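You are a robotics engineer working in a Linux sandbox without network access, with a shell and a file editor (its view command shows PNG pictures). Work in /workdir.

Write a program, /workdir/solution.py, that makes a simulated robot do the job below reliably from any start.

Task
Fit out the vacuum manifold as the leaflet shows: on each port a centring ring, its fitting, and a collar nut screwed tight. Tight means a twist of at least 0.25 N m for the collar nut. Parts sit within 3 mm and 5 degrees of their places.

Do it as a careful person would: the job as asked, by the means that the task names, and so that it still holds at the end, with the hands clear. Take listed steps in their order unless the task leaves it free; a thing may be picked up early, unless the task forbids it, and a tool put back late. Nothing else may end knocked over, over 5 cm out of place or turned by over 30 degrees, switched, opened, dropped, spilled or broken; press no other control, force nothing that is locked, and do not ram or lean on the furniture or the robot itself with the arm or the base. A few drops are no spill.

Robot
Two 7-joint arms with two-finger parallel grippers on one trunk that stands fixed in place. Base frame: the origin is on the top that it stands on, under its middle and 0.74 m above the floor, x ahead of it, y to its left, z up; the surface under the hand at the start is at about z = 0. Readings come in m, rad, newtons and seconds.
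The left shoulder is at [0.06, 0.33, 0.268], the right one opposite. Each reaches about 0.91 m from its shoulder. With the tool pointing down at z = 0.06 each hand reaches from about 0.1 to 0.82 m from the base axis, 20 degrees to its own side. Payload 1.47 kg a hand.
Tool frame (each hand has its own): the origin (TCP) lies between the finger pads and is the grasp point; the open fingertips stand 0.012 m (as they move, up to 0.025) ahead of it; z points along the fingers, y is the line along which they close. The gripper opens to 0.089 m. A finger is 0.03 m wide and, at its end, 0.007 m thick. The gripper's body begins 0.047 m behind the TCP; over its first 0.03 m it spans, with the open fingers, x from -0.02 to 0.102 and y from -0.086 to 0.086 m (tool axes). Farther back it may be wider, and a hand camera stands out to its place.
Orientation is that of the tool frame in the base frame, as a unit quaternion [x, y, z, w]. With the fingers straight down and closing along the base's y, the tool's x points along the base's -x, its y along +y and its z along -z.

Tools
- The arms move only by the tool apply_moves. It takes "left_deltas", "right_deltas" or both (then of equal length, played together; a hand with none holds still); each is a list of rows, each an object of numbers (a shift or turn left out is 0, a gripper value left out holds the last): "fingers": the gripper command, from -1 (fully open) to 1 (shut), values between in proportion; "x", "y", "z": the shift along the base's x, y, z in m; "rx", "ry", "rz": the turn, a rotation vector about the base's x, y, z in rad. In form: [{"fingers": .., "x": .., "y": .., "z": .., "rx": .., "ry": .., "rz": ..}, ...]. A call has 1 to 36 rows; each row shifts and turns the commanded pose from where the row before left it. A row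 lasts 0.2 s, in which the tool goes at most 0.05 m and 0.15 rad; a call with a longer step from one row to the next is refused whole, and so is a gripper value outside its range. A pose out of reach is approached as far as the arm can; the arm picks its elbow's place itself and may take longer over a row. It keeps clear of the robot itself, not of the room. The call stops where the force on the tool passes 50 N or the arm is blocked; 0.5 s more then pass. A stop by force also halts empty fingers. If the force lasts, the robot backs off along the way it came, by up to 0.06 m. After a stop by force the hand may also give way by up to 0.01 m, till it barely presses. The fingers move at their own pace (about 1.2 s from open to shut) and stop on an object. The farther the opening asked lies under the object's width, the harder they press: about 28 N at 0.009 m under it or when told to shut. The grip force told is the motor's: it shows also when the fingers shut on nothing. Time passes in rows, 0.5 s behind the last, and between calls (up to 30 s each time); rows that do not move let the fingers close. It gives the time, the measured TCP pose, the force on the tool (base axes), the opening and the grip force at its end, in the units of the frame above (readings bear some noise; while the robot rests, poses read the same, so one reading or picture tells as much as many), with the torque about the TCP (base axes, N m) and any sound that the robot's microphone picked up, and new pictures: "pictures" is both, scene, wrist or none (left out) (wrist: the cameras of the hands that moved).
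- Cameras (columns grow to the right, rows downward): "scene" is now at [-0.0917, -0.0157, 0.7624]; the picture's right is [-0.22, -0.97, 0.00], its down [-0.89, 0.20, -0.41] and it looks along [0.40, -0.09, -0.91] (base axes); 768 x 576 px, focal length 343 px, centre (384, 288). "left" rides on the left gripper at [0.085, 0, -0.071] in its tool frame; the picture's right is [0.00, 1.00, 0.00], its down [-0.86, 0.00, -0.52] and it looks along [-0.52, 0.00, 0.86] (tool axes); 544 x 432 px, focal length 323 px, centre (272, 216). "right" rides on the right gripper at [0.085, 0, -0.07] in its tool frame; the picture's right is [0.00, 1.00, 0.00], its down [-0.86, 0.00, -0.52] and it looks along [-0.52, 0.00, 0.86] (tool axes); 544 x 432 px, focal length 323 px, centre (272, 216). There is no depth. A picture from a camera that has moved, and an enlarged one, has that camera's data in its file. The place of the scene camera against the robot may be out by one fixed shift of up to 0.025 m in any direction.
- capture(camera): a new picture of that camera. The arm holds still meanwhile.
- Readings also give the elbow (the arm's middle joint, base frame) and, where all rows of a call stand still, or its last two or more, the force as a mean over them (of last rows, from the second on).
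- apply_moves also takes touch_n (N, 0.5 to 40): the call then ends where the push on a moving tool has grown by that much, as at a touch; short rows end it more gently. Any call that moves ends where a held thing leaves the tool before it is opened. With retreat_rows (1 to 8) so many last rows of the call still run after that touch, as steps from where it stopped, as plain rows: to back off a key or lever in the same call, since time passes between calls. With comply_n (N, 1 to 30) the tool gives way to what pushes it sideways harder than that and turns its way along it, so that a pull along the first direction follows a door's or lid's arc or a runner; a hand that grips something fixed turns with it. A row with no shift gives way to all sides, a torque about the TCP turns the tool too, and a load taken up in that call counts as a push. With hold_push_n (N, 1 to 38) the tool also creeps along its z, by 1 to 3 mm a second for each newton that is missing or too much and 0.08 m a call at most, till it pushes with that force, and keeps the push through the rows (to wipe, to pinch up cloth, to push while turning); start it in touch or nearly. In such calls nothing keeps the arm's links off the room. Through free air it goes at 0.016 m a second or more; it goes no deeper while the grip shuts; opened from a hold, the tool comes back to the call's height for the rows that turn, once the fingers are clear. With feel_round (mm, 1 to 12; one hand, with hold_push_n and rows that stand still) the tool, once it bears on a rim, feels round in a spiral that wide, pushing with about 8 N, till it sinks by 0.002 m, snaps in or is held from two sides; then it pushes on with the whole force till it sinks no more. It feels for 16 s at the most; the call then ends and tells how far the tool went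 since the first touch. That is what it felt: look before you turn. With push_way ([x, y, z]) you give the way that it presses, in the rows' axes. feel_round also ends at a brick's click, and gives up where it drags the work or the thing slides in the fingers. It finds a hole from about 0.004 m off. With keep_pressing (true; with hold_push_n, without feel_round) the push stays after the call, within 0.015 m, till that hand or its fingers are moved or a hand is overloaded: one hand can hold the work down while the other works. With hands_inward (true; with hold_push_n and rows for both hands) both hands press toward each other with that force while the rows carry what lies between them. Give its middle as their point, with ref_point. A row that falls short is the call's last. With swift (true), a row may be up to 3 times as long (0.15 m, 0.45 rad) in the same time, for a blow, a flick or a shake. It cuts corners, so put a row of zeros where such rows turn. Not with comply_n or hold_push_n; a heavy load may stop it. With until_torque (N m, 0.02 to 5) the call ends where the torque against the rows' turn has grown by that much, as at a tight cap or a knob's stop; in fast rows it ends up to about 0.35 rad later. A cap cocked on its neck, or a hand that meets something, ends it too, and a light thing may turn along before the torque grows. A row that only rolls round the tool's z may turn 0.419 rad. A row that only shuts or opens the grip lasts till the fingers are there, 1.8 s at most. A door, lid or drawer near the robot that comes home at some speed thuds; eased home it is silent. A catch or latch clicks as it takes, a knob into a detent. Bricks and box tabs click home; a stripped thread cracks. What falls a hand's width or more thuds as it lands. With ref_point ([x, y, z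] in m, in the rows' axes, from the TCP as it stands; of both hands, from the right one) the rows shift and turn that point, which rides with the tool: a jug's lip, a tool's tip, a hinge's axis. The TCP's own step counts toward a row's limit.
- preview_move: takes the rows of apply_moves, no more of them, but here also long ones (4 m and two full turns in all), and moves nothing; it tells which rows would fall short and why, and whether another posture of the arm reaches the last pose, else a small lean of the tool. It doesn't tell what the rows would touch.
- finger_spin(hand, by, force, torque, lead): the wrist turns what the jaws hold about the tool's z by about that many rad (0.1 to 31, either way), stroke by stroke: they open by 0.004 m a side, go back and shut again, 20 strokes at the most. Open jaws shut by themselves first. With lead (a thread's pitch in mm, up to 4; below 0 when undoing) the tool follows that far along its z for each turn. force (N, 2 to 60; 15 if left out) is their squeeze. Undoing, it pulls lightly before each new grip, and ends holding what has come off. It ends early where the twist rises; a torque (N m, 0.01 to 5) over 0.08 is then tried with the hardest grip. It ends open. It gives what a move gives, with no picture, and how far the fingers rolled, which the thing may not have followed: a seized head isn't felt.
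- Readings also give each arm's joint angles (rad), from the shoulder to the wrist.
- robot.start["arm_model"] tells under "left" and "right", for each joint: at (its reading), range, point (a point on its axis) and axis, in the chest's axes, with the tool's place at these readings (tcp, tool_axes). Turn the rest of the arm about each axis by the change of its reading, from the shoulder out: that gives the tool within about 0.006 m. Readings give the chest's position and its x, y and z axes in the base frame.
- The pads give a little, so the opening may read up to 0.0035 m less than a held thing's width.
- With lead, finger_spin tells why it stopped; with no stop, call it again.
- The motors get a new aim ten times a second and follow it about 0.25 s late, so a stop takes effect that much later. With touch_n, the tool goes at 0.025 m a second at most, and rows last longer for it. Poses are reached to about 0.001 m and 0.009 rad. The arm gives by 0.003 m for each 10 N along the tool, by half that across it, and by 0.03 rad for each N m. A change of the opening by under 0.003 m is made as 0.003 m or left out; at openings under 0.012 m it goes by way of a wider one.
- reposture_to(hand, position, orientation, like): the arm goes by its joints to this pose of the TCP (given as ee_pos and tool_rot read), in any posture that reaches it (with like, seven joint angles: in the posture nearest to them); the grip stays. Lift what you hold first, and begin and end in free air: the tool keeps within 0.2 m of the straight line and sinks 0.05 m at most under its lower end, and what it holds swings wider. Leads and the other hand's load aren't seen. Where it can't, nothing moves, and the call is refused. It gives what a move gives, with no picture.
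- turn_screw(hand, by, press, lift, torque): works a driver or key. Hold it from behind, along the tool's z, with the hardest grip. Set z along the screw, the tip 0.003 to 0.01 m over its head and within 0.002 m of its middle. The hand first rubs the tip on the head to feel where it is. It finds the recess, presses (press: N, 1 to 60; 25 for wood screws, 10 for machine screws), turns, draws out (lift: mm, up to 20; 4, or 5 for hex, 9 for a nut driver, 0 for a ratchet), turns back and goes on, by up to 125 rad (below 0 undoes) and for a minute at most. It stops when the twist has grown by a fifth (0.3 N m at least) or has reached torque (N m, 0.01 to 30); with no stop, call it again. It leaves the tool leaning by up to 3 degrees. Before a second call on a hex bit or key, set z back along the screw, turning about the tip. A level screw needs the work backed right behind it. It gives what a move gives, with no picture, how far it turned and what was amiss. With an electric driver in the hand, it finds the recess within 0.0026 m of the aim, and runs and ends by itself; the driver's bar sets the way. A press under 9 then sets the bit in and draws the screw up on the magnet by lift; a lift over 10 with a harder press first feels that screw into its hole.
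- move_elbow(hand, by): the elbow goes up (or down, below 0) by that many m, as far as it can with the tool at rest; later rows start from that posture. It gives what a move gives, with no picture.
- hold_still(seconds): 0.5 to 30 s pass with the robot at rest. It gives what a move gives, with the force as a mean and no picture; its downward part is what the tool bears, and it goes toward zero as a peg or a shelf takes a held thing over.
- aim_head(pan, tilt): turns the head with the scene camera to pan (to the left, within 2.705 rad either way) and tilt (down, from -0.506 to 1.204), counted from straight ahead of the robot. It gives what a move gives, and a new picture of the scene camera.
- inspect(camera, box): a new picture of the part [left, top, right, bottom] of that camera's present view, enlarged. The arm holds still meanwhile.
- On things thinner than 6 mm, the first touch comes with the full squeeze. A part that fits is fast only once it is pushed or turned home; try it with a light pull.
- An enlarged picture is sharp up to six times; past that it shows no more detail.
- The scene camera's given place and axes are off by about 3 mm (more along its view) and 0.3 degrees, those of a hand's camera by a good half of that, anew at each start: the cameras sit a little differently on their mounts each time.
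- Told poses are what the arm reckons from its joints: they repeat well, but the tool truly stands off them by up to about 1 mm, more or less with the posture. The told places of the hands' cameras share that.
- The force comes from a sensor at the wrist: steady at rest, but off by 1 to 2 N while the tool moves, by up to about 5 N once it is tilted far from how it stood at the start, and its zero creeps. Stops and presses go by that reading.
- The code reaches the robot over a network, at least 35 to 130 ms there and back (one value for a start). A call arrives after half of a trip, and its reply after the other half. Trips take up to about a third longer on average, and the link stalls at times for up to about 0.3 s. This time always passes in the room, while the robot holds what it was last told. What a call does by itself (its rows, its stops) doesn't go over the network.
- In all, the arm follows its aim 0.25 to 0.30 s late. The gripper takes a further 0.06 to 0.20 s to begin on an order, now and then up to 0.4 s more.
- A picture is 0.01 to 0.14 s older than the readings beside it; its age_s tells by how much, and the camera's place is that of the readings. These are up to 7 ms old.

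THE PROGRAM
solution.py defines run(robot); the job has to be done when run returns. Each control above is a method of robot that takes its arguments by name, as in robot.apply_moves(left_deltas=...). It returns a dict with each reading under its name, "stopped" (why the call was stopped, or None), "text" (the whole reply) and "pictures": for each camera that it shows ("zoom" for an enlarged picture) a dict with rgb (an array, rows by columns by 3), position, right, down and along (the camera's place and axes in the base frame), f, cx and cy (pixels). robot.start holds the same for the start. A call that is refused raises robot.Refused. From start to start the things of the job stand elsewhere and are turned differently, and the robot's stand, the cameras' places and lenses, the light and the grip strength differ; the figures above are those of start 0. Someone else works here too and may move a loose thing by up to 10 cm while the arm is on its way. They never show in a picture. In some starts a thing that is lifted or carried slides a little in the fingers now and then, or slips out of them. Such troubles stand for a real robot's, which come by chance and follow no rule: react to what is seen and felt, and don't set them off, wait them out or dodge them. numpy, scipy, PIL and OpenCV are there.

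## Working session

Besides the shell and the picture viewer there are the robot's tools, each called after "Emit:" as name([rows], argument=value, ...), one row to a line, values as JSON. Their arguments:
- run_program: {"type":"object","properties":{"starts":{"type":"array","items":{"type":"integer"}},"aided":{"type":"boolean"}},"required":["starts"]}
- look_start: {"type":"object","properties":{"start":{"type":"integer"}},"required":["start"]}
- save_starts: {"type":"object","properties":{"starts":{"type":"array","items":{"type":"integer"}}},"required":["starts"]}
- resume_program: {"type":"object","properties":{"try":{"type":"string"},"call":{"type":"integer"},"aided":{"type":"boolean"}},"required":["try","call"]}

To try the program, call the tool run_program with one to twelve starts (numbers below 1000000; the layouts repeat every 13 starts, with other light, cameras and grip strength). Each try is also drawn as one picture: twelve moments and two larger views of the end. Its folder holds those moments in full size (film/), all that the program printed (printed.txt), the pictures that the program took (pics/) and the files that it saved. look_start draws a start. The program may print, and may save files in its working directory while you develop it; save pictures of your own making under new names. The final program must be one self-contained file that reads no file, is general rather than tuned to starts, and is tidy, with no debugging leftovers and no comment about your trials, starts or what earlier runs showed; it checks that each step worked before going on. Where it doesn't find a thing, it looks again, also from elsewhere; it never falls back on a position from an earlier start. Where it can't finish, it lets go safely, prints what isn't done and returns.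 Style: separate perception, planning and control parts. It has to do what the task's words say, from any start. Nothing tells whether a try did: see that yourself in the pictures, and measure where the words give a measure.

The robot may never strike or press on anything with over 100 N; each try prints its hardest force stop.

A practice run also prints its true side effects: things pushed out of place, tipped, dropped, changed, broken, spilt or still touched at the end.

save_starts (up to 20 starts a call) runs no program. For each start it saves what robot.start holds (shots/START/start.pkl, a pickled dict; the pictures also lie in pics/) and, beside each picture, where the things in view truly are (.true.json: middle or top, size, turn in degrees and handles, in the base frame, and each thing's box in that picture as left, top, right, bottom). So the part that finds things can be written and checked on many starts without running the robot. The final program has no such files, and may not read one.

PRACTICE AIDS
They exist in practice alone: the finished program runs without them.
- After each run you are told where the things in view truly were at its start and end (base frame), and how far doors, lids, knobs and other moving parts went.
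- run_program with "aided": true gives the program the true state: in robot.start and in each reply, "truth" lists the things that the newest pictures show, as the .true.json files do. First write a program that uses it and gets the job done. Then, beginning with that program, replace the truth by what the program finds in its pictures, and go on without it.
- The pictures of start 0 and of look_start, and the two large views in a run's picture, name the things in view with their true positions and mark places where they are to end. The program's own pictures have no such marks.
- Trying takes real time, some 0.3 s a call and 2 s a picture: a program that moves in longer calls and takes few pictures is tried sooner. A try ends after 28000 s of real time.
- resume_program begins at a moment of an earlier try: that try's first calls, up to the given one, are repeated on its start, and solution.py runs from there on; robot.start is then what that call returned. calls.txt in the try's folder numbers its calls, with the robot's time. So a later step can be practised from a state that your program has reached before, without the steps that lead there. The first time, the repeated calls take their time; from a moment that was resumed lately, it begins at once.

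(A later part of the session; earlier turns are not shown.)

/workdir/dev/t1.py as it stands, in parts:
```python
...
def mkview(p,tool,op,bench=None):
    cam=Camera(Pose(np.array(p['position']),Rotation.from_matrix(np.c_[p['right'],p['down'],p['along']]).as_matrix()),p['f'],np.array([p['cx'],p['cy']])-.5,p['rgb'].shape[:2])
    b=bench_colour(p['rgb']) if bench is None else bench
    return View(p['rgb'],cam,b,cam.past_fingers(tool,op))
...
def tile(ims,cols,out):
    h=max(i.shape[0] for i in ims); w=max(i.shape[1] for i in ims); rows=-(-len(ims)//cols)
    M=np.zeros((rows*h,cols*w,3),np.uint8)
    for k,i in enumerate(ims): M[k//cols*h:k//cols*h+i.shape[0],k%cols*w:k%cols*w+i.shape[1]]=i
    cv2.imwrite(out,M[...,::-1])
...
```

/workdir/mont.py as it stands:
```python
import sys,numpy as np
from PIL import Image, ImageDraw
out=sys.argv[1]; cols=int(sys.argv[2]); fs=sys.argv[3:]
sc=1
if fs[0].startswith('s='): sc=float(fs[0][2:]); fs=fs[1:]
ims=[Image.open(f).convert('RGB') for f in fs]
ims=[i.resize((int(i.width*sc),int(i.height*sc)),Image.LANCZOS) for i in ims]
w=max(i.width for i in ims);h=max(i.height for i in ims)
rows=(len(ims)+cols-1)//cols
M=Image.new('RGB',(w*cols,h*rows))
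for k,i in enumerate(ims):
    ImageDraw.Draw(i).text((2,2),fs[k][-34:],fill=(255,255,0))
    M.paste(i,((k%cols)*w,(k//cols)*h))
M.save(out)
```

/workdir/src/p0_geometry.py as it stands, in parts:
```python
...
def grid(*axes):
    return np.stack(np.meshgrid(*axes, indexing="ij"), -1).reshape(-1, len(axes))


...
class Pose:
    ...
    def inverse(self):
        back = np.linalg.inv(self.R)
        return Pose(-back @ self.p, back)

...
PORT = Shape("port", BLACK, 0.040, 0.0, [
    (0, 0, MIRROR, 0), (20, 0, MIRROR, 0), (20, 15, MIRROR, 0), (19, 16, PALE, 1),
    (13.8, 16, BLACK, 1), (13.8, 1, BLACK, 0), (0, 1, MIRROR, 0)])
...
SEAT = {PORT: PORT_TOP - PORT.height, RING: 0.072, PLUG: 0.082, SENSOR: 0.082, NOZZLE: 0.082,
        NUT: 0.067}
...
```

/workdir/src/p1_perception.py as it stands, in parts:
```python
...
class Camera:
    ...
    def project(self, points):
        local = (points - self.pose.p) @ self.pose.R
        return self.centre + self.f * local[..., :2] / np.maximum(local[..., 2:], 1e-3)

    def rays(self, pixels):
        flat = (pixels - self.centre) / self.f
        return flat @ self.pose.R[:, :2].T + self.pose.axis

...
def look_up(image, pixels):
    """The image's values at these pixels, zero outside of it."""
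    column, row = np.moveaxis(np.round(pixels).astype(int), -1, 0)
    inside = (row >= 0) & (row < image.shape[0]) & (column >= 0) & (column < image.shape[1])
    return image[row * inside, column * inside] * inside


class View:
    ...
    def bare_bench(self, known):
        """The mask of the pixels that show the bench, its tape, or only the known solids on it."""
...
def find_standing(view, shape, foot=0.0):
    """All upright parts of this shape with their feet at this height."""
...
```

View /workdir/start0/pics/000_scene.png

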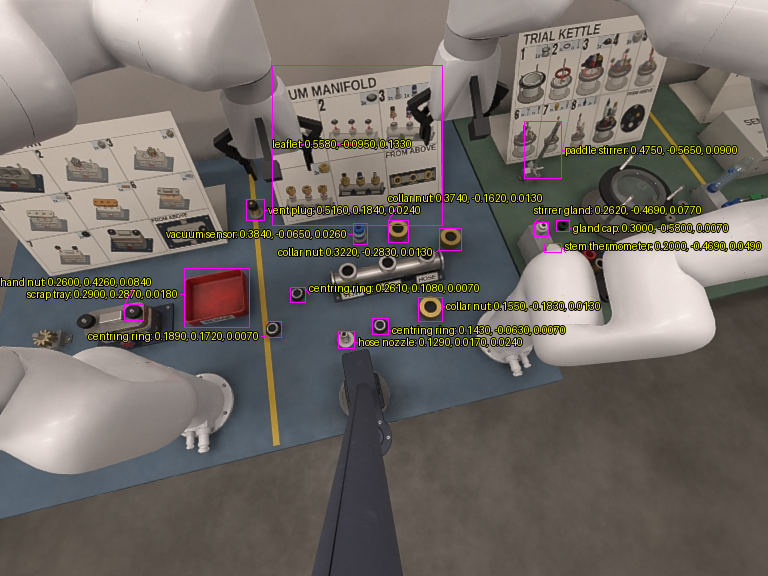

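```bash
cd /workdir && cat solution.py | sed -n 45,120p; cat runs/006_start0/printed.txt | cut -c1-260 | head -70; ls runs/006_start0 runs/006_start0/pics | head -60
```

```text
        r=s.r.capture(camera=h)
        print('  TRUTH',[(t['name'],t['centre'],t['yaw'],t['tilt'],t['foot_top_z']) for t in r.get('truth',[]) if np.linalg.norm(np.array(t['centre'][:2])-near[:2])<0.03])
def fg(w): return float(1-2*w/0.0889)
import time,re
def run(robot):
    b=B(robot)
    def row(d,w=(0,0,0)): return dict(zip(('x','y','z','rx','ry','rz'),map(float,np.r_[d,w])))
    def probe(h,yaw0,P,yaw,lean):
        R=ori(yaw,lean); T=np.array([*P,0.007])-R@np.array([-0.009*np.sign(lean),0,0.021])
        A=T-R[:,2]*0.15
        rows=[row([0,0,0],[0,0,yaw-yaw0]),row(A-b.pos(h),Rot.from_matrix(R@ori(yaw).T).as_rotvec()),row(T-A)]
        t=robot.preview_move(**{h+'_deltas':rows})['text']
        if 'every' in t: return 'OK'
        m=re.search(r'\(row (\d): (.*?); short by ([\d.]+) m and ([\d.]+) rad; (.*)\)',t)
        if not m: return t
        seen.add(m.group(2)); seen.add(re.sub(r'[-\d.]+','#',m.group(5)))
        return 'r%s %s %s %s'%(m.group(1),'body' if 'body' in m.group(2) else m.group(2)[:10],m.group(3),m.group(5)[:8])
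    seen=set()
    b.go('left',[0.3,0.33,0.3],f=fg(0.048)); b.go('left',[0.3,0.33,0.3],ori(1.5)); b.go('left',[0.3,0.33,0.3],ori(3.0))
    b.go('right',[0.3,-0.2,0.25],f=fg(0.048)); b.go('right',None,ori(-1.3)); b.go('right',None,ori(-2.6)); b.st('right'); b.st('left')
    t0=time.time()
    for P in ([0.082,-0.026],[0.115,0.009],[0.096,-0.056]):
        for h,y0 in (('right',-2.6),):
            for yaw in (-4.7,-3.9,-3.14,-0.8,0):
                sg=-1 if yaw<-2 else 1
                print(P,h,yaw,[probe(h,y0,P,yaw,sg*l) for l in (0,0.25,0.5,0.75)])
    for P in ([0.18,-0.326],[0.195,-0.419],[0.134,-0.179],[0.079,-0.157]):
        for yaw in (-5.5,-4.7,-3.9,-3.14,-2.3,-1.5,-0.8,0):
            print(P,yaw,[probe('right',-2.6,P,yaw,l) for l in (0,-0.25,0.25)])
    print(seen,time.time()-t0)
 13.6 [0.3594, 0.0999, 0.1596] [0.76, 0.501, -0.347, 0.227] F [0.0, 0.2, 0.9] M [0.08, -0.04, 0.01] op 0.0889 0.0 q [-0.979, -0.182, 1.166, 2.464, 1.045, 1.3, 0.724]
   fine [ 0.2  0.2 -0.2] [0. 2. 0.]
   fine [ 0.1  0.1 -0.2] [0. 2. 0.]
down 19.0 [0.1431, -0.0629, 0.0278] [0.0, 1.0, 0.0, 0.001] F [0.6, -0.2, 0.2] M [0.04, 0.09, 0.0] op 0.05 0.3 q [1.587, -0.162, -0.361, 2.922, -0.159, 0.377, -1.763]
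shut 20.2 [0.1431, -0.0629, 0.0278] [0.0, 1.0, 0.0, 0.001] F [0.5, -0.2, 0.1] M [0.03, 0.08, 0.0] op 0.0328 0.0 q [1.587, -0.162, -0.361, 2.92, -0.159, 0.377, -1.763]
up 21.6 [0.1431, -0.0633, 0.1799] [0.0, 1.0, 0.001, 0.001] F [0.0, -0.3, 0.1] M [0.03, -0.01, 0.0] op 0.0328 0.1 q [1.564, -0.658, -0.279, 2.738, -0.197, 1.049, -1.702]
  TRUTH []
   fine [-1.  -0.   0.1] [0. 6. 0.]
   fine [0.5 0.9 0.2] [-4. -4.  0.]
   fine [-0.2 -0.1  0.5] [8. 4. 0.]
   fine [-0.  -0.4 -0.6] [-2. -4.  0.]
   fine [-0.2  0.7 -0.1] [-2. -2.  0.]
   fine [ 0.5 -0.6  0. ] [-2.  8.  0.]
   fine [-0.2  0.4 -0.2] [-2. -2.  0.]
   fine [-0.   0.3 -0.3] [ 6. -4.  0.]
  TRUTH []
  STOP apply_moves stopped in row 13 (right hand): the force on the tool changed by as much as was asked; the commanded pose now lies on the row's line, as far along as the tool got
touch 36.3 [0.2607, -0.1071, 0.1005] [0.0, 1.0, -0.003, -0.002] F [0.1, -0.5, 0.8] M [0.07, 0.03, 0.0] op 0.0328 0.1 q [1.424, -0.429, -0.632, 2.791, -0.372, 0.747, -2.026]
  TRUTH []
  TRUTH []
   fine [-1.4  0.6  0.1] [-2.  4.  0.]
   fine [ 1.  -0.2  0.3] [-8. -6.  2.]
   fine [0.  0.4 0.2] [ 4.  2. -8.]
   fine [-0.2  0.8  0.1] [4. 2. 2.]
down 45.4 [0.3838, -0.0642, 0.0551] [0.001, 1.0, -0.002, 0.001] F [0.3, -0.3, 0.0] M [0.06, 0.04, -0.01] op 0.0446 0.1 q [1.496, 0.211, -0.789, 2.426, 0.265, 0.585, -2.646]
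shut 47.0 [0.3838, -0.0643, 0.0551] [0.001, 1.0, -0.003, 0.001] F [0.4, -0.2, 0.1] M [0.01, 0.04, -0.01] op 0.0266 28.5 q [1.496, 0.211, -0.789, 2.426, 0.264, 0.585, -2.644]
up 48.5 [0.3837, -0.0661, 0.1798] [0.001, 1.0, -0.003, 0.0] F [0.3, 0.0, -0.7] M [0.0, 0.04, -0.01] op 0.0266 28.1 q [1.513, -0.162, -0.805, 2.307, -0.148, 0.955, -2.339]
  TRUTH [('vacuum sensor', [0.384, -0.065, 0.151], -140.0, 0, [0.125, 0.177])]
   fine [0.  0.6 0.3] [-2.  0.  0.]
   fine [-0.5  0.4  0.3] [-2.  0.  0.]
   fine [ 0.1 -0.9 -0.3] [-2.  0.  2.]
   fine [ 0.5  0.3 -0.3] [ 8. -2.  2.]
   fine [ 0.1  0.6 -0. ] [-2.  0.  2.]
   fine [-0.4 -0.6 -0.2] [-2.  0.  0.]
   fine [0.7 0.3 0.5] [-2.  0.  0.]
   fine [-0.4  0.6  0.4] [-2.  0.  0.]
  TRUTH [('vacuum sensor', [0.261, -0.107, 0.119], -140.0, 0, [0.093, 0.146])]
touch 62.6 [0.2603, -0.1076, 0.131] [0.0, 1.0, 0.001, 0.0] F [0.5, -0.4, -0.8] M [0.04, 0.06, 0.0] op 0.0266 28.1 q [1.419, -0.534, -0.602, 2.758, -0.384, 0.874, -2.002]
  TRUTH [('vacuum sensor', [0.261, -0.107, 0.102], -141.0, 0, [0.076, 0.128])]
  TRUTH [('vacuum sensor', [0.261, -0.107, 0.102], -140.0, 0, [0.076, 0.128])]
   fine [-0.3 -0.1  0. ] [2. 4. 0.]
   fine [-0.4 -0.6 -0.5] [-10.  -4.   2.]
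   fine [0.  1.2 0.6] [2. 4. 2.]
   fine [ 1.  -0.3 -0.2] [2. 4. 2.]
down 71.5 [0.375, -0.1623, 0.0298] [0.001, 1.0, -0.001, 0.002] F [0.4, 0.0, 0.0] M [0.01, 0.05, 0.0] op 0.0695 0.0 q [1.599, 0.131, -1.063, 2.656, 0.265, 0.433, -2.841]
shut 73.7 [0.3743, -0.1625, 0.0298] [-0.001, 1.0, -0.001, -0.001] F [0.1, -0.4, 0.2] M [0.03, 0.04, 0.0] op 0.0497 27.4 q [1.593, 0.129, -1.058, 2.655, 0.267, 0.44, -2.848]
up 75.2 [0.3738, -0.163, 0.18] [-0.001, 1.0, -0.001, -0.001] F [0.2, -0.2, -1.8] M [0.06, 0.02, 0.0] op 0.0497 27.5 q [1.393, -0.494, -0.846, 2.496, -0.426, 1.033, -2.304]
  TRUTH [('collar nut', [0.374, -0.162, 0.164], 107.0, 0, [0.151, 0.177])]
   fine [-0.2  0.3 -0.5] [ 0. -4. -2.]
   fine [ 0.5 -0.1  0. ] [ 4.  6. -4.]
   fine [-0.5  0.2  0.5] [ 0. -4.  6.]
   fine [ 0.5  0.1 -0.1] [ 4.  6. -4.]
   fine [ 0.  -0.4  0.5] [-8. -2.  8.]
   fine [ 0.1  0.9 -0.3] [ 2. -4. -2.]
   fine [ 0.3 -0.3  0.3] [ 4.  8. -4.]
   fine [-0.8 -0.5 -0.5] [ 2. -4. -2.]
  TRUTH [('vacuum sensor', [0.261, -0.107, 0.102], -141.0, 0, [0.076, 0.128]), ('collar nut', [0.26, -0.108, 0.09], 107.0, 0, [0.077, 0.103])]
  STOP apply_moves stopped in row 6 (right hand): the force on the tool changed by as much as was asked; the commanded pose now lies on the row's line, as far along as the tool got
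touch 88.6 [0.2598, -0.1083, 0.1026] [-0.001, 1.0, -0.001, -0.002] F [0.9, 0.6, -2.9] M [0.04, 0.04, -0.01] op 0.0497 27.4 q [1.442, -0.454, -0.654, 2.794, -0.396, 0.759, -2.011]
  TRUTH [('vacuum sensor', [0.261, -0.107, 0.102], -141.0, 0, [0.076, 0.128]), ('collar nut', [0.26, -0.108, 0.086], 107.0, 0, [0.073, 0.099])]
turn 90.5 [0.2601, -0.1079, 0.1022] [0.482, 0.876, 0.001, -0.002] F [-1.5, -2.1, 5.1] M [-0.04, 0.07, 0.04] op 0.0497 27.7 q [1.243, -0.407, -0.443, 2.805, -0.251, 0.723, -1.114]
  TRUTH [('vacuum sensor', [0.261, -0.107, 0.102], -141.0, 0, [0.076, 0.128]), ('collar nut', [0.26, -0.108, 0.086], 49.0, 0, [0.073, 0.099])]
turn 92.3 [0.2606, -0.1078, 0.1021] [0.844, 0.537, 0.002, -0.001] F [3.0, -2.2, 2.4] M [0.03, 0.08, 0.05] op 0.0497 27.3 q [1.049, -0.382, -0.234, 2.81, -0.131, 0.703, -0.202]
  TRUTH [('vacuum sensor', [0.261, -0.107, 0.102], -141.0, 0, [0.076, 0.128]), ('collar nut', [0.26, -0.108, 0.085], -9.0, 0, [0.072, 0.098])]
turn 94.0 [0.261, -0.1083, 0.1018] [0.998, 0.069, 0.003, -0.001] F [2.5, -2.3, 2.6] M [0.01, 0.01, 0.05] op 0.0497 27.6 q [0.86, -0.374, -0.028, 2.813, -0.019, 0.696, 0.712]
  TRUTH [('vacuum sensor', [0.261, -0.107, 0.102], -141.0, 0, [0.076, 0.128]), ('collar nut', [0.26, -0.108, 0.085], -66.0, 0, [0.072, 0.098])]
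time_s: 113.2
left_ee_pos: [0.3593, 0.0997, 0.1597]
left_tool_rot: [0.76, 0.5, -0.347, 0.226]
left_ft_force: [0.2, 0.4, 0.9]
runs/006_start0:
calls.txt
film
film.png
log.pkl
pics
printed.txt
solution.py

runs/006_start0/pics:
000_left.json
000_left.png
000_right.json
000_right.png
000_scene.json
000_scene.png
015_right.json
015_right.png
016_zoom.json
016_zoom.png
017_right.json
017_right.png
018_right.json
018_right.png
025_right.json
025_right.png
032_right.json
032_right.png
033_left.json
033_left.png
034_zoom.json
034_zoom.png
035_right.json
035_right.png
036_right.json
036_right.png
039_left.json
039_left.png
040_zoom.json
040_zoom.png
041_right.json
041_right.png
042_right.json
042_right.png
045_right.json
045_right.png
046_right.json
046_right.png
047_left.json
047_left.png
048_zoom.json
048_zoom.png
059_right.json
059_right.png
060_zoom.json
060_zoom.png
061_right.json
061_right.png
062_right.json
062_right.png
```

```bash
cd /workdir && ls runs/004_start0/pics/*.png runs/005_start0/pics/*.png | tr '\n' ' '; python3 mont.py view/a.png 3 s=0.8 $(ls runs/004_start0/pics/*right.png | head -6) runs/006_start0/pics/015_right.png runs/006_start0/pics/061_right.png runs/006_start0/pics/060_zoom.png; cat runs/006_start0/pics/060_zoom.json; tail -32 runs/006_start0/printed.txt | cut -c1-300
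```

```text
runs/004_start0/pics/000_left.png runs/004_start0/pics/000_right.png runs/004_start0/pics/000_scene.png runs/004_start0/pics/004_right.png runs/004_start0/pics/005_zoom.png runs/004_start0/pics/007_right.png runs/004_start0/pics/008_zoom.png runs/004_start0/pics/010_right.png runs/004_start0/pics/011_zoom.png runs/004_start0/pics/014_right.png runs/004_start0/pics/015_zoom.png runs/004_start0/pics/017_right.png runs/004_start0/pics/018_zoom.png runs/004_start0/pics/020_right.png runs/004_start0/pics/021_zoom.png runs/004_start0/pics/022_scene.png runs/004_start0/pics/024_right.png runs/004_start0/pics/026_right.png runs/004_start0/pics/031_left.png runs/004_start0/pics/033_left.png runs/004_start0/pics/036_left.png runs/005_start0/pics/000_left.png runs/005_start0/pics/000_right.png runs/005_start0/pics/000_scene.png runs/005_start0/pics/008_left.png runs/005_start0/pics/014_left.png runs/005_start0/pics/015_zoom.png runs/005_start0/pics/017_left.png runs/005_start0/pics/018_zoom.png runs/005_start0/pics/020_left.png runs/005_start0/pics/021_zoom.png runs/005_start0/pics/023_left.png runs/005_start0/pics/024_zoom.png runs/005_start0/pics/027_left.png runs/005_start0/pics/028_zoom.png runs/005_start0/pics/030_left.png runs/005_start0/pics/031_zoom.png runs/005_start0/pics/032_zoom.png runs/005_start0/pics/034_zoom.png runs/005_start0/pics/037_zoom.png runs/005_start0/pics/040_right.png runs/005_start0/pics/041_zoom.png runs/005_start0/pics/046_right.png runs/005_start0/pics/049_left.png runs/005_start0/pics/050_zoom.png runs/005_start0/pics/054_left.png runs/005_start0/pics/055_zoom.png runs/005_start0/pics/066_right.png runs/005_start0/pics/067_zoom.png runs/005_start0/pics/072_right.png runs/005_start0/pics/074_left.png runs/005_start0/pics/075_zoom.png runs/005_start0/pics/079_left.png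 runs/005_start0/pics/080_zoom.png runs/005_start0/pics/091_right.png runs/005_start0/pics/092_zoom.png runs/005_start0/pics/097_right.png runs/005_start0/pics/100_left.png runs/005_start0/pics/101_zoom.png runs/005_start0/pics/105_left.png runs/005_start0/pics/106_zoom.png runs/005_start0/pics/116_right.png runs/005_start0/pics/117_zoom.png runs/005_start0/pics/122_right.png runs/005_start0/pics/125_left.png runs/005_start0/pics/126_zoom.png runs/005_start0/pics/129_left.png runs/005_start0/pics/130_zoom.png {"position": [0.2985, -0.0654, 0.2512], "right": [0.0003, 1.0, -0.0042], "down": [0.8552, 0.0019, 0.5183], "along": [0.5183, -0.0038, -0.8552], "f": 861.7, "cx": 274.7, "cy": 122.7, "age_s": 0.068}fingers rolled: 3.997
strokes: 2
spin 153.0 [0.2603, -0.1088, 0.0988] [-0.371, 0.928, 0.001, -0.003] F [0.5, -0.3, -0.1] M [0.05, 0.05, 0.01] op 0.0734 0.2 q [0.045, -0.511, 0.852, 2.786, 0.548, 0.794, 2.803]
  TRUTH [('vacuum sensor', [0.261, -0.107, 0.102], -141.0, 0, [0.076, 0.128]), ('collar nut', [0.26, -0.108, 0.081], -35.0, 0, [0.068, 0.094])]
  STOP finger_spin the twist at the wrist rose to the torque asked for
time_s: 189.7
left_ee_pos: [0.3593, 0.0997, 0.1597]
left_tool_rot: [0.76, 0.5, -0.347, 0.226]
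left_ft_force: [0.2, 0.2, 0.8]
left_mean force: [0.2, 0.23, 0.78]
left_moment: [0.07, -0.01, -0.02]
left_opening: 0.0889
left_gripper_force: 0.1
left_joint angles: [-0.974, -0.182, 1.162, 2.464, 1.045, 1.299, 0.726]
left_elbow: [0.0821, 0.276, 0.56]
right_ee_pos: [0.261, -0.1082, 0.0976]
right_tool_rot: [0.999, 0.046, -0.002, 0.002]
right_ft_force: [0.0, -0.3, -0.1]
right_mean force: [0.06, -0.3, -0.06]
right_moment: [0.06, -0.02, 0.01]
right_opening: 0.0734
right_gripper_force: 0.0
right_joint angles: [0.44, -0.382, 0.429, 2.805, 0.243, 0.707, 0.562]
right_elbow: [-0.008, -0.338, 0.5578]
chest position: [0.0001, -0.0001, 0.268]
chest axes: [[1.0, 0.0, 0.0], [0.0, 1.0, 0.0], [0.0, 0.0, 1.0]]
head pan, tilt: [-0.225, 1.147]
fingers rolled: 3.526
strokes: 4
stopped: the twist at the wrist rose to the torque asked for
spin 189.7 [0.261, -0.1082, 0.0976] [0.999, 0.046, -0.002, 0.002] F [0.0, -0.3, -0.1] M [0.06, -0.02, 0.01] op 0.0734 0.0 q [0.44, -0.382, 0.429, 2.805, 0.243, 0.707, 0.562]
  TRUTH [('vacuum sensor', [0.261, -0.107, 0.102], -141.0, 0, [0.076, 0.128]), ('collar nut', [0.26, -0.108, 0.08], 107.0, 0, [0.067, 0.093])]
```

View /workdir/view/a.png

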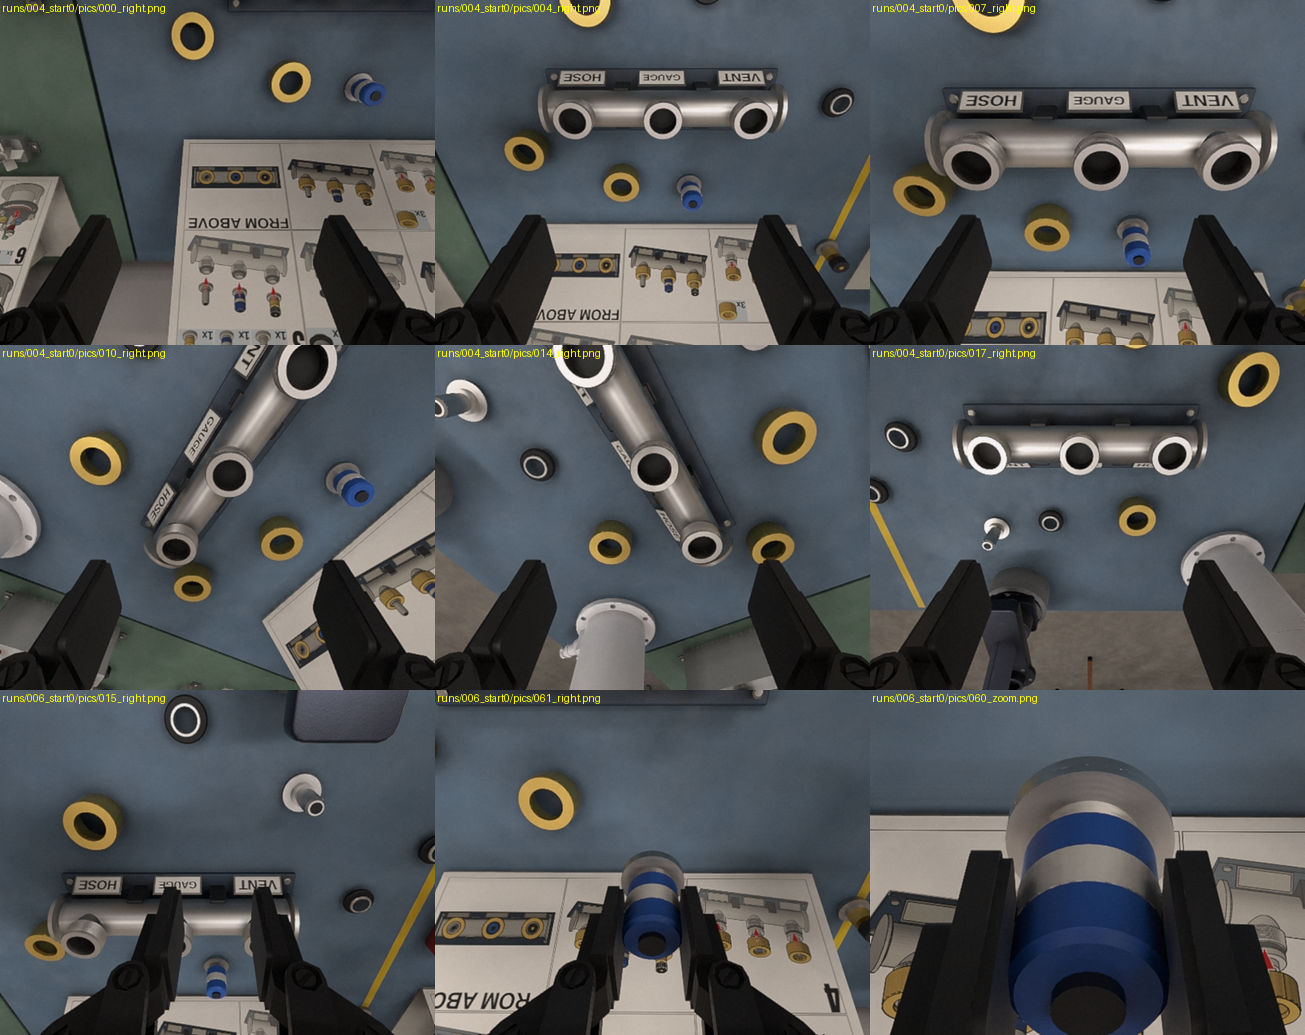

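```bash
cd /workdir && cat > dev/t2.py <<'EOF'
import sys; sys.argv=['x']
__name__='m'
exec(open('dev/t1.py').read())
L=pickle.load(open('runs/004_start0/log.pkl','rb'))
ims=[];labs=[];prev=None
for e in L:
    c=e['cam']
    if c=='scene': continue
    st=e['state']; tool=Pose(np.array(st[c+'_ee_pos']),Rotation.from_quat(st[c+'_tool_rot']).as_matrix())
    v=mkview(e['pic'],tool,st[c+'_opening'],bench=prev.bench if e['kind']=='zoom' else None)
    if e['kind']=='zoom':
        px=grid(np.arange(10,v.rgb.shape[1]-10,8.),np.arange(10,v.rgb.shape[0]-10,8.))
        q=prev.camera.project(v.camera.pose.p+v.camera.rays(px))
        print('   zoom offset',[round(float(np.median(look_up(a,px)-look_up(b,q))),3) for a,b in zip(v.colours,prev.colours)],v.rgb.shape,v.camera.f)
    else: prev=v
    F=find_standing(v,PORT,SEAT[PORT])
    print(e['kind'],(tool.inverse()@v.camera.pose.p).round(4),[(np.round(f.pose.p[:2]*1000,1).tolist(),round(f.likeness,2),round(f.support,2)) for f in F])
    if e['kind']!='zoom':
        b=v.bare_bench([]); im=v.rgb.copy(); im[b]=im[b]*0.5+(0,110,0); ims.append(cv2.resize(im.astype(np.uint8),None,fx=.6,fy=.6))
        G=grid(np.arange(0.31,0.2,-0.0005),np.arange(0.04,-0.26,-0.0005),[0.008]).reshape(220,-1,3)
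        labs.append(cv2.remap(v.rgb,v.camera.project(G).astype(np.float32),None,cv2.INTER_CUBIC).clip(0,255).astype(np.uint8))
tile(ims,4,'view/a.png'); tile(labs[:8],2,'view/b.png')
EOF
python3 dev/t2.py; python3 -c "
import json;d=json.load(open('/workdir/shots/0/pics/000_scene.true.json'))
for t in d['things']: print({k:v for k,v in t.items() if k!='box'}) if t['name'] in('leaflet','vent plug','collar nut') or 'manif' in t['name'] else None
print([k for k in d], [t['name'] for t in d['things']])"
```

```text
right [ 0.0853  0.0003 -0.0709] [([259.9, -107.7], 0.92, 0.61), ([260.0, -17.7], 0.92, 0.59), ([260.0, -197.5], 0.93, 0.58)]
   zoom offset [0.06, 0.002, 0.0] (432, 544, 3) 1373.3
zoom [ 0.0853  0.0003 -0.0708] [([260.0, -107.7], 0.98, 0.87)]
right [ 0.0852  0.0001 -0.0708] [([260.1, -17.9], 0.96, 0.68), ([260.0, -107.9], 0.95, 0.67), ([260.0, -197.8], 0.96, 0.66)]
   zoom offset [0.017, 0.001, 0.0] (432, 544, 3) 960.6
zoom [ 0.0852  0.0001 -0.0709] [([260.0, -107.9], 0.99, 0.94)]
right [ 0.0854 -0.     -0.0708] [([260.6, -197.4], 0.95, 0.73), ([260.0, -17.5], 0.88, 0.69), ([260.4, -107.5], 0.94, 0.57)]
   zoom offset [0.088, 0.001, 0.0] (432, 544, 3) 1134.9
zoom [ 0.0854 -0.     -0.0708] [([260.3, -107.6], 0.97, 0.96)]
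right [ 0.0849 -0.0004 -0.0711] [([260.8, -197.8], 0.94, 0.69), ([260.6, -108.0], 0.93, 0.6), ([260.9, -17.7], 0.77, 0.61)]
   zoom offset [0.046, -0.001, 0.0] (432, 544, 3) 1141.4
zoom [ 0.0849 -0.0004 -0.0711] [([260.7, -107.9], 0.95, 0.96)]
right [ 0.0847 -0.0004 -0.0712] [([260.9, -108.1], 0.92, 0.59), ([261.1, -198.2], 0.91, 0.59), ([260.7, -18.1], 0.85, 0.52)]
   zoom offset [0.059, -0.002, 0.0] (432, 544, 3) 1368.5
zoom [ 0.0847 -0.0004 -0.0712] [([260.9, -108.2], 0.97, 0.88)]
right [ 0.0845  0.0003 -0.0711] [([260.6, -108.3], 0.96, 0.77), ([260.7, -198.2], 0.96, 0.74), ([260.5, -18.4], 0.94, 0.68)]
   zoom offset [0.056, -0.001, 0.0] (432, 544, 3) 906.1
zoom [ 0.0845  0.0004 -0.0714] [([260.7, -108.0], 0.99, 0.93)]
right [ 0.0844 -0.0003 -0.071 ] [([260.9, -18.2], 0.79, 0.68)]
{'name': 'vent plug', 'centre': [0.516, 0.184, 0.024], 'size': [0.036, 0.036, 0.047], 'yaw': 163.0, 'tilt': 0, 'foot_top_z': [0.0, 0.047]}
{'name': 'collar nut', 'centre': [0.322, -0.283, 0.013], 'size': [0.05, 0.05, 0.026], 'yaw': -104.0, 'tilt': 0, 'foot_top_z': [0.0, 0.026]}
{'name': 'collar nut', 'centre': [0.155, -0.183, 0.013], 'size': [0.05, 0.05, 0.026], 'yaw': 109.0, 'tilt': 0, 'foot_top_z': [0.0, 0.026]}
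{'name': 'collar nut', 'centre': [0.374, -0.162, 0.013], 'size': [0.05, 0.05, 0.026], 'yaw': 107.0, 'tilt': 0, 'foot_top_z': [0.0, 0.026]}
{'name': 'leaflet', 'centre': [0.558, -0.095, 0.133], 'size': [0.42, 0.193, 0.265], 'yaw': -90.0, 'tilt': 0, 'foot_top_z': [0.0, 0.265]}
['time_s', 'things'] ['centring ring', 'vent plug', 'centring ring', 'vacuum sensor', 'centring ring', 'hose nozzle', 'collar nut', 'collar nut', 'collar nut', 'leaflet', 'stirrer gland', 'stem thermometer', 'scrap tray', 'paddle stirrer', 'hand nut', 'gland cap']Traceback (most recent call last):
  File "/workdir/dev/t2.py", line 16, in <module>
    F=find_standing(v,PORT,SEAT[PORT])
  File "<string>", line 498, in find_standing
  File "<string>", line 469, in blobs
    val = self.func(instance)
  File "<string>", line 310, in finishes
    val = self.func(instance)
  File "<string>", line 305, in colours
TypeError: unsupported operand type(s) for -: 'float' and 'NoneType'
```

View /workdir/view/a.png

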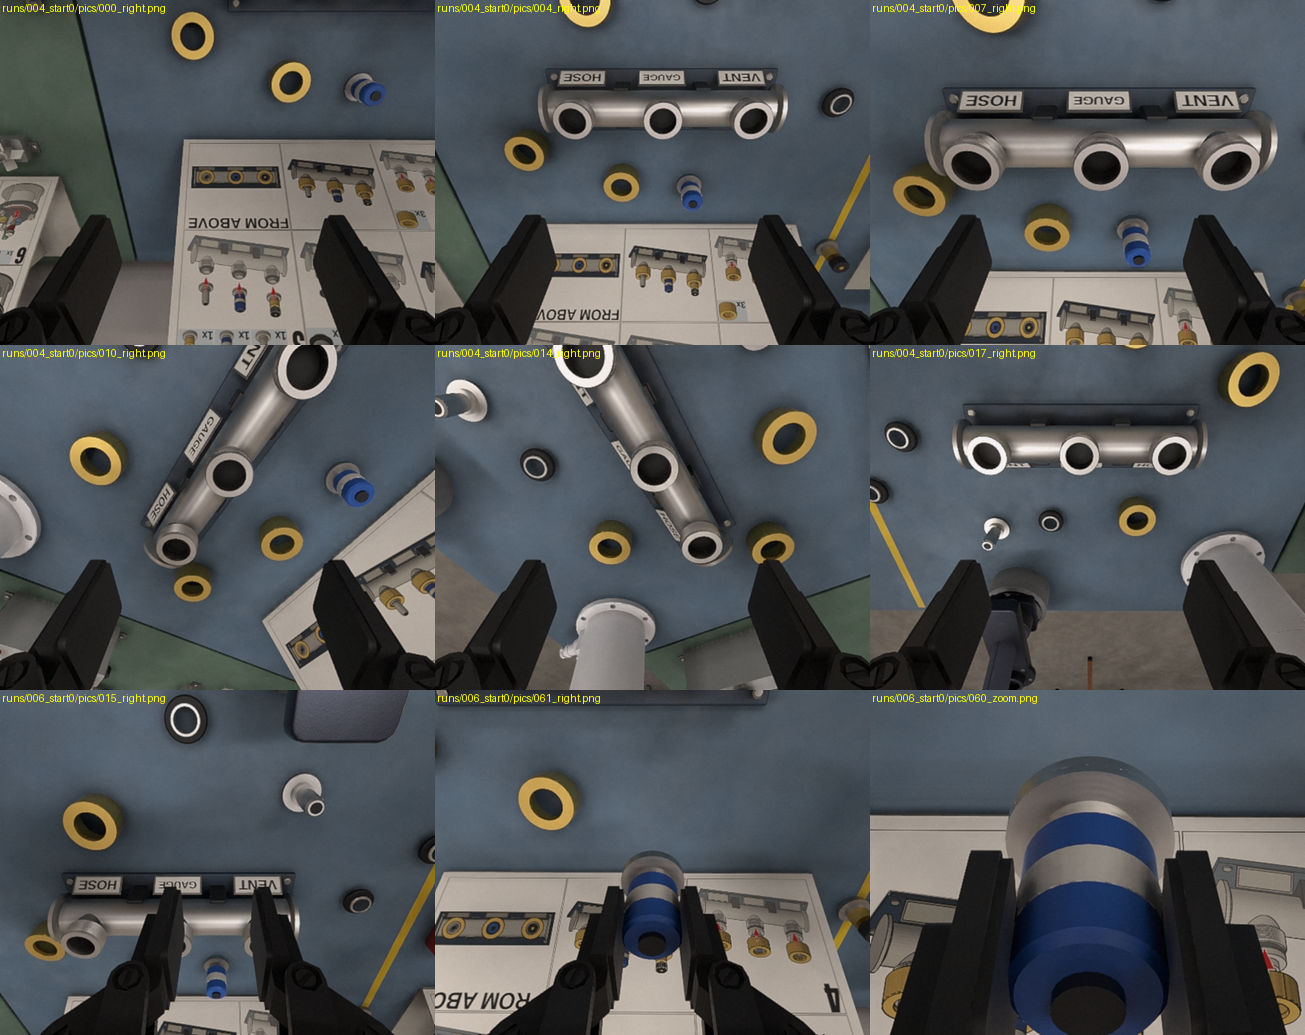

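View /workdir/view/b.png

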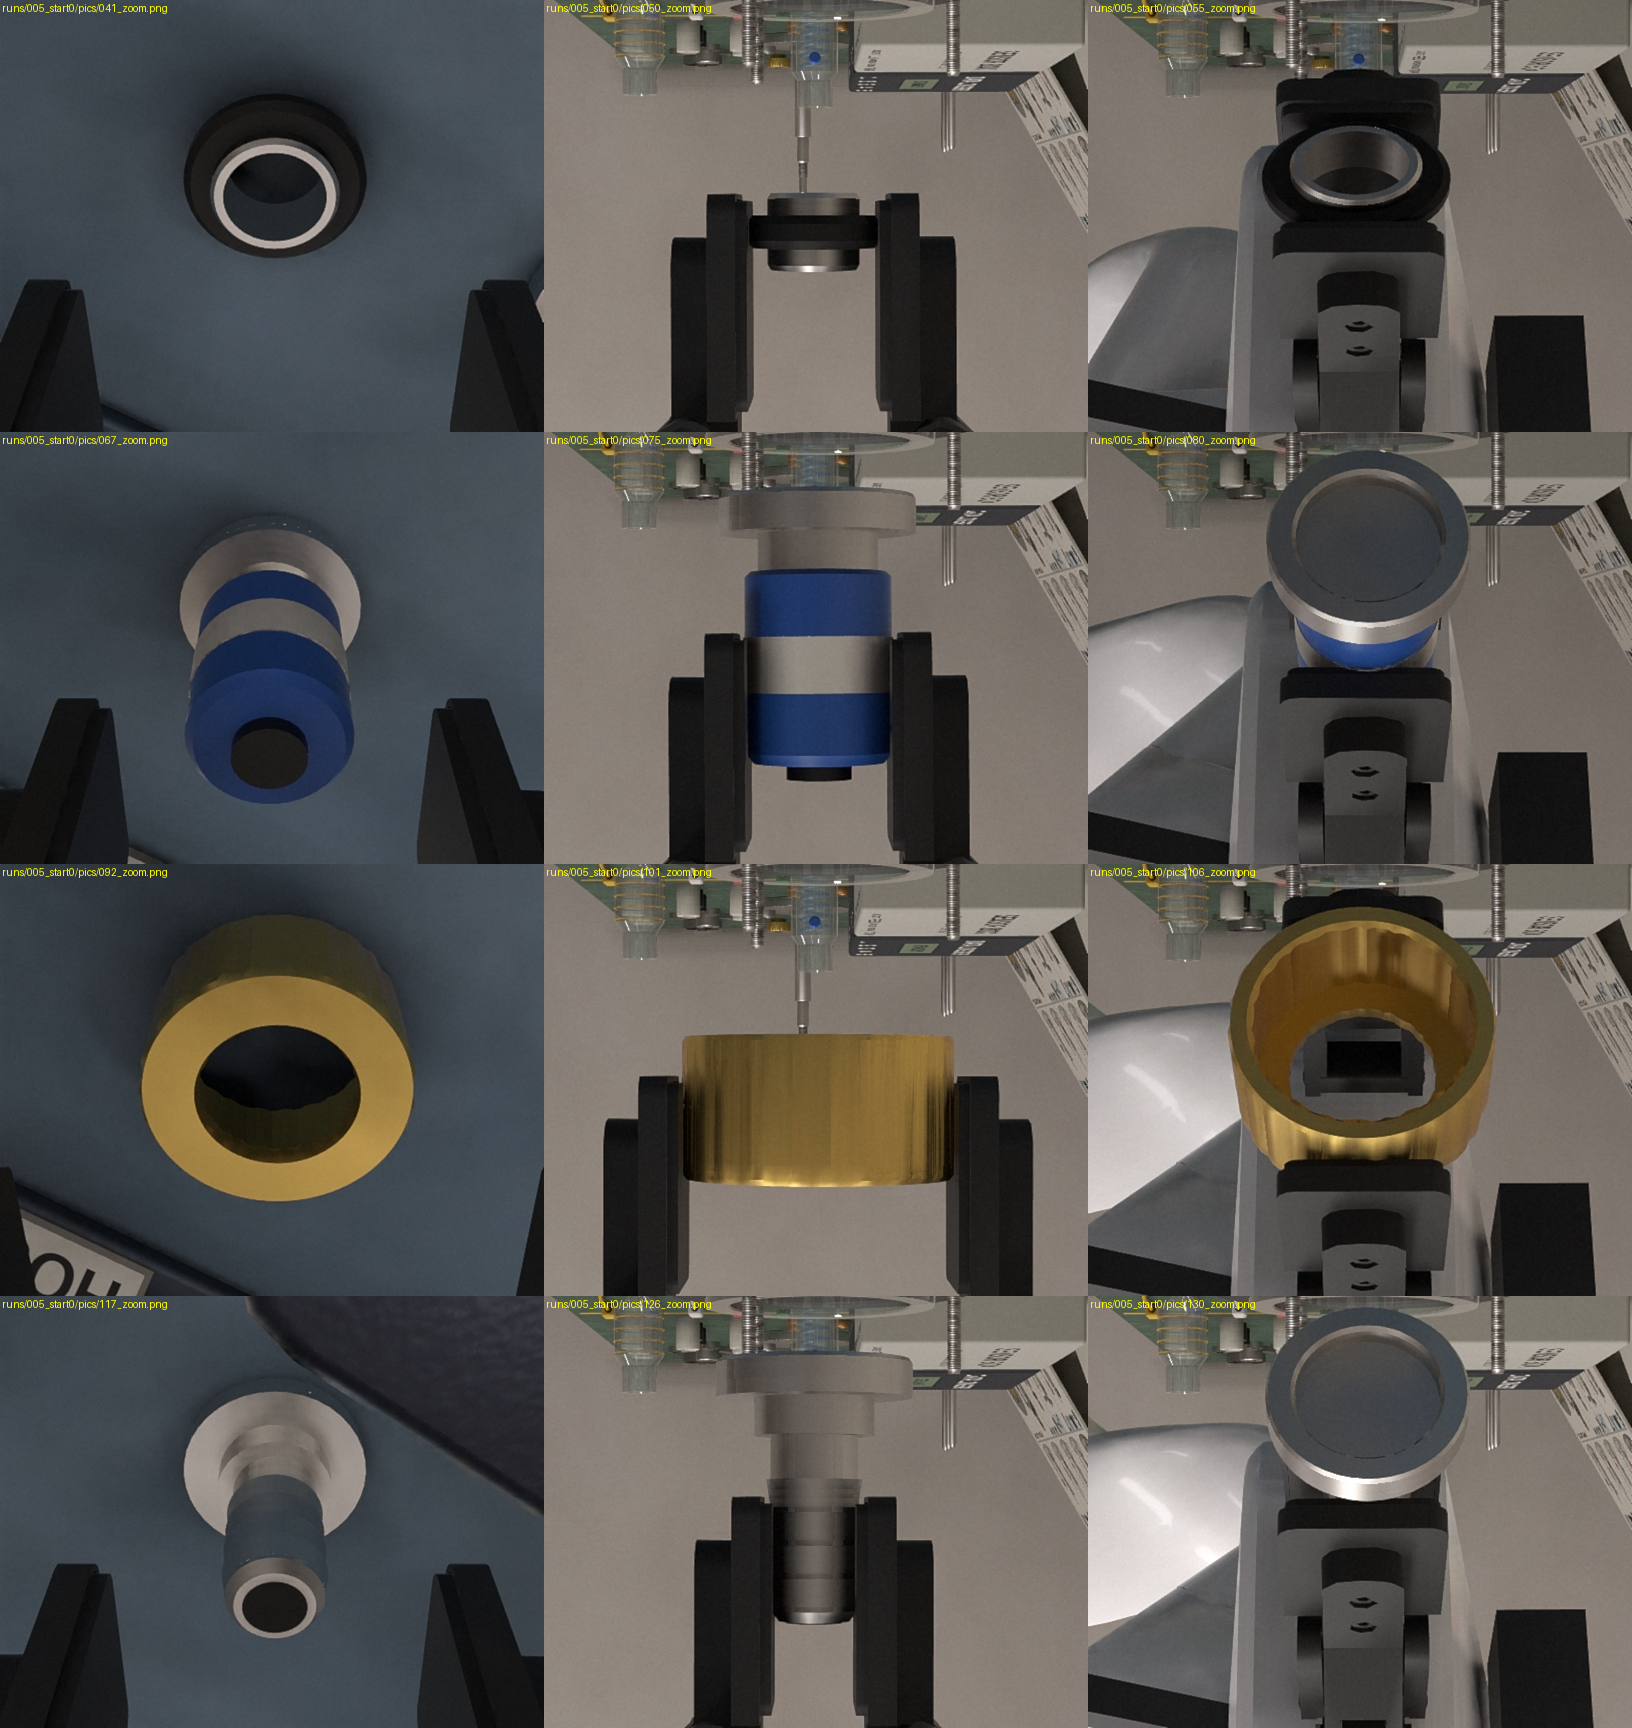

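```bash
cd /workdir && sed -i 's/^    else: prev=v/    elif v.bench is None: continue\n    else: prev=v/' dev/t2.py && python3 dev/t2.py | tail -3 && python3 mont.py view/c.png 1 view/a.png view/b.png
```

```text
left [ 0.0856  0.0005 -0.0706] [([259.9, -18.2], 0.91, 0.89)]
left [ 0.0857  0.0004 -0.0705] [([259.8, -18.4], 0.94, 0.88)]
left [ 0.0857  0.0004 -0.0705] [([259.8, -18.4], 0.93, 0.85)]
```

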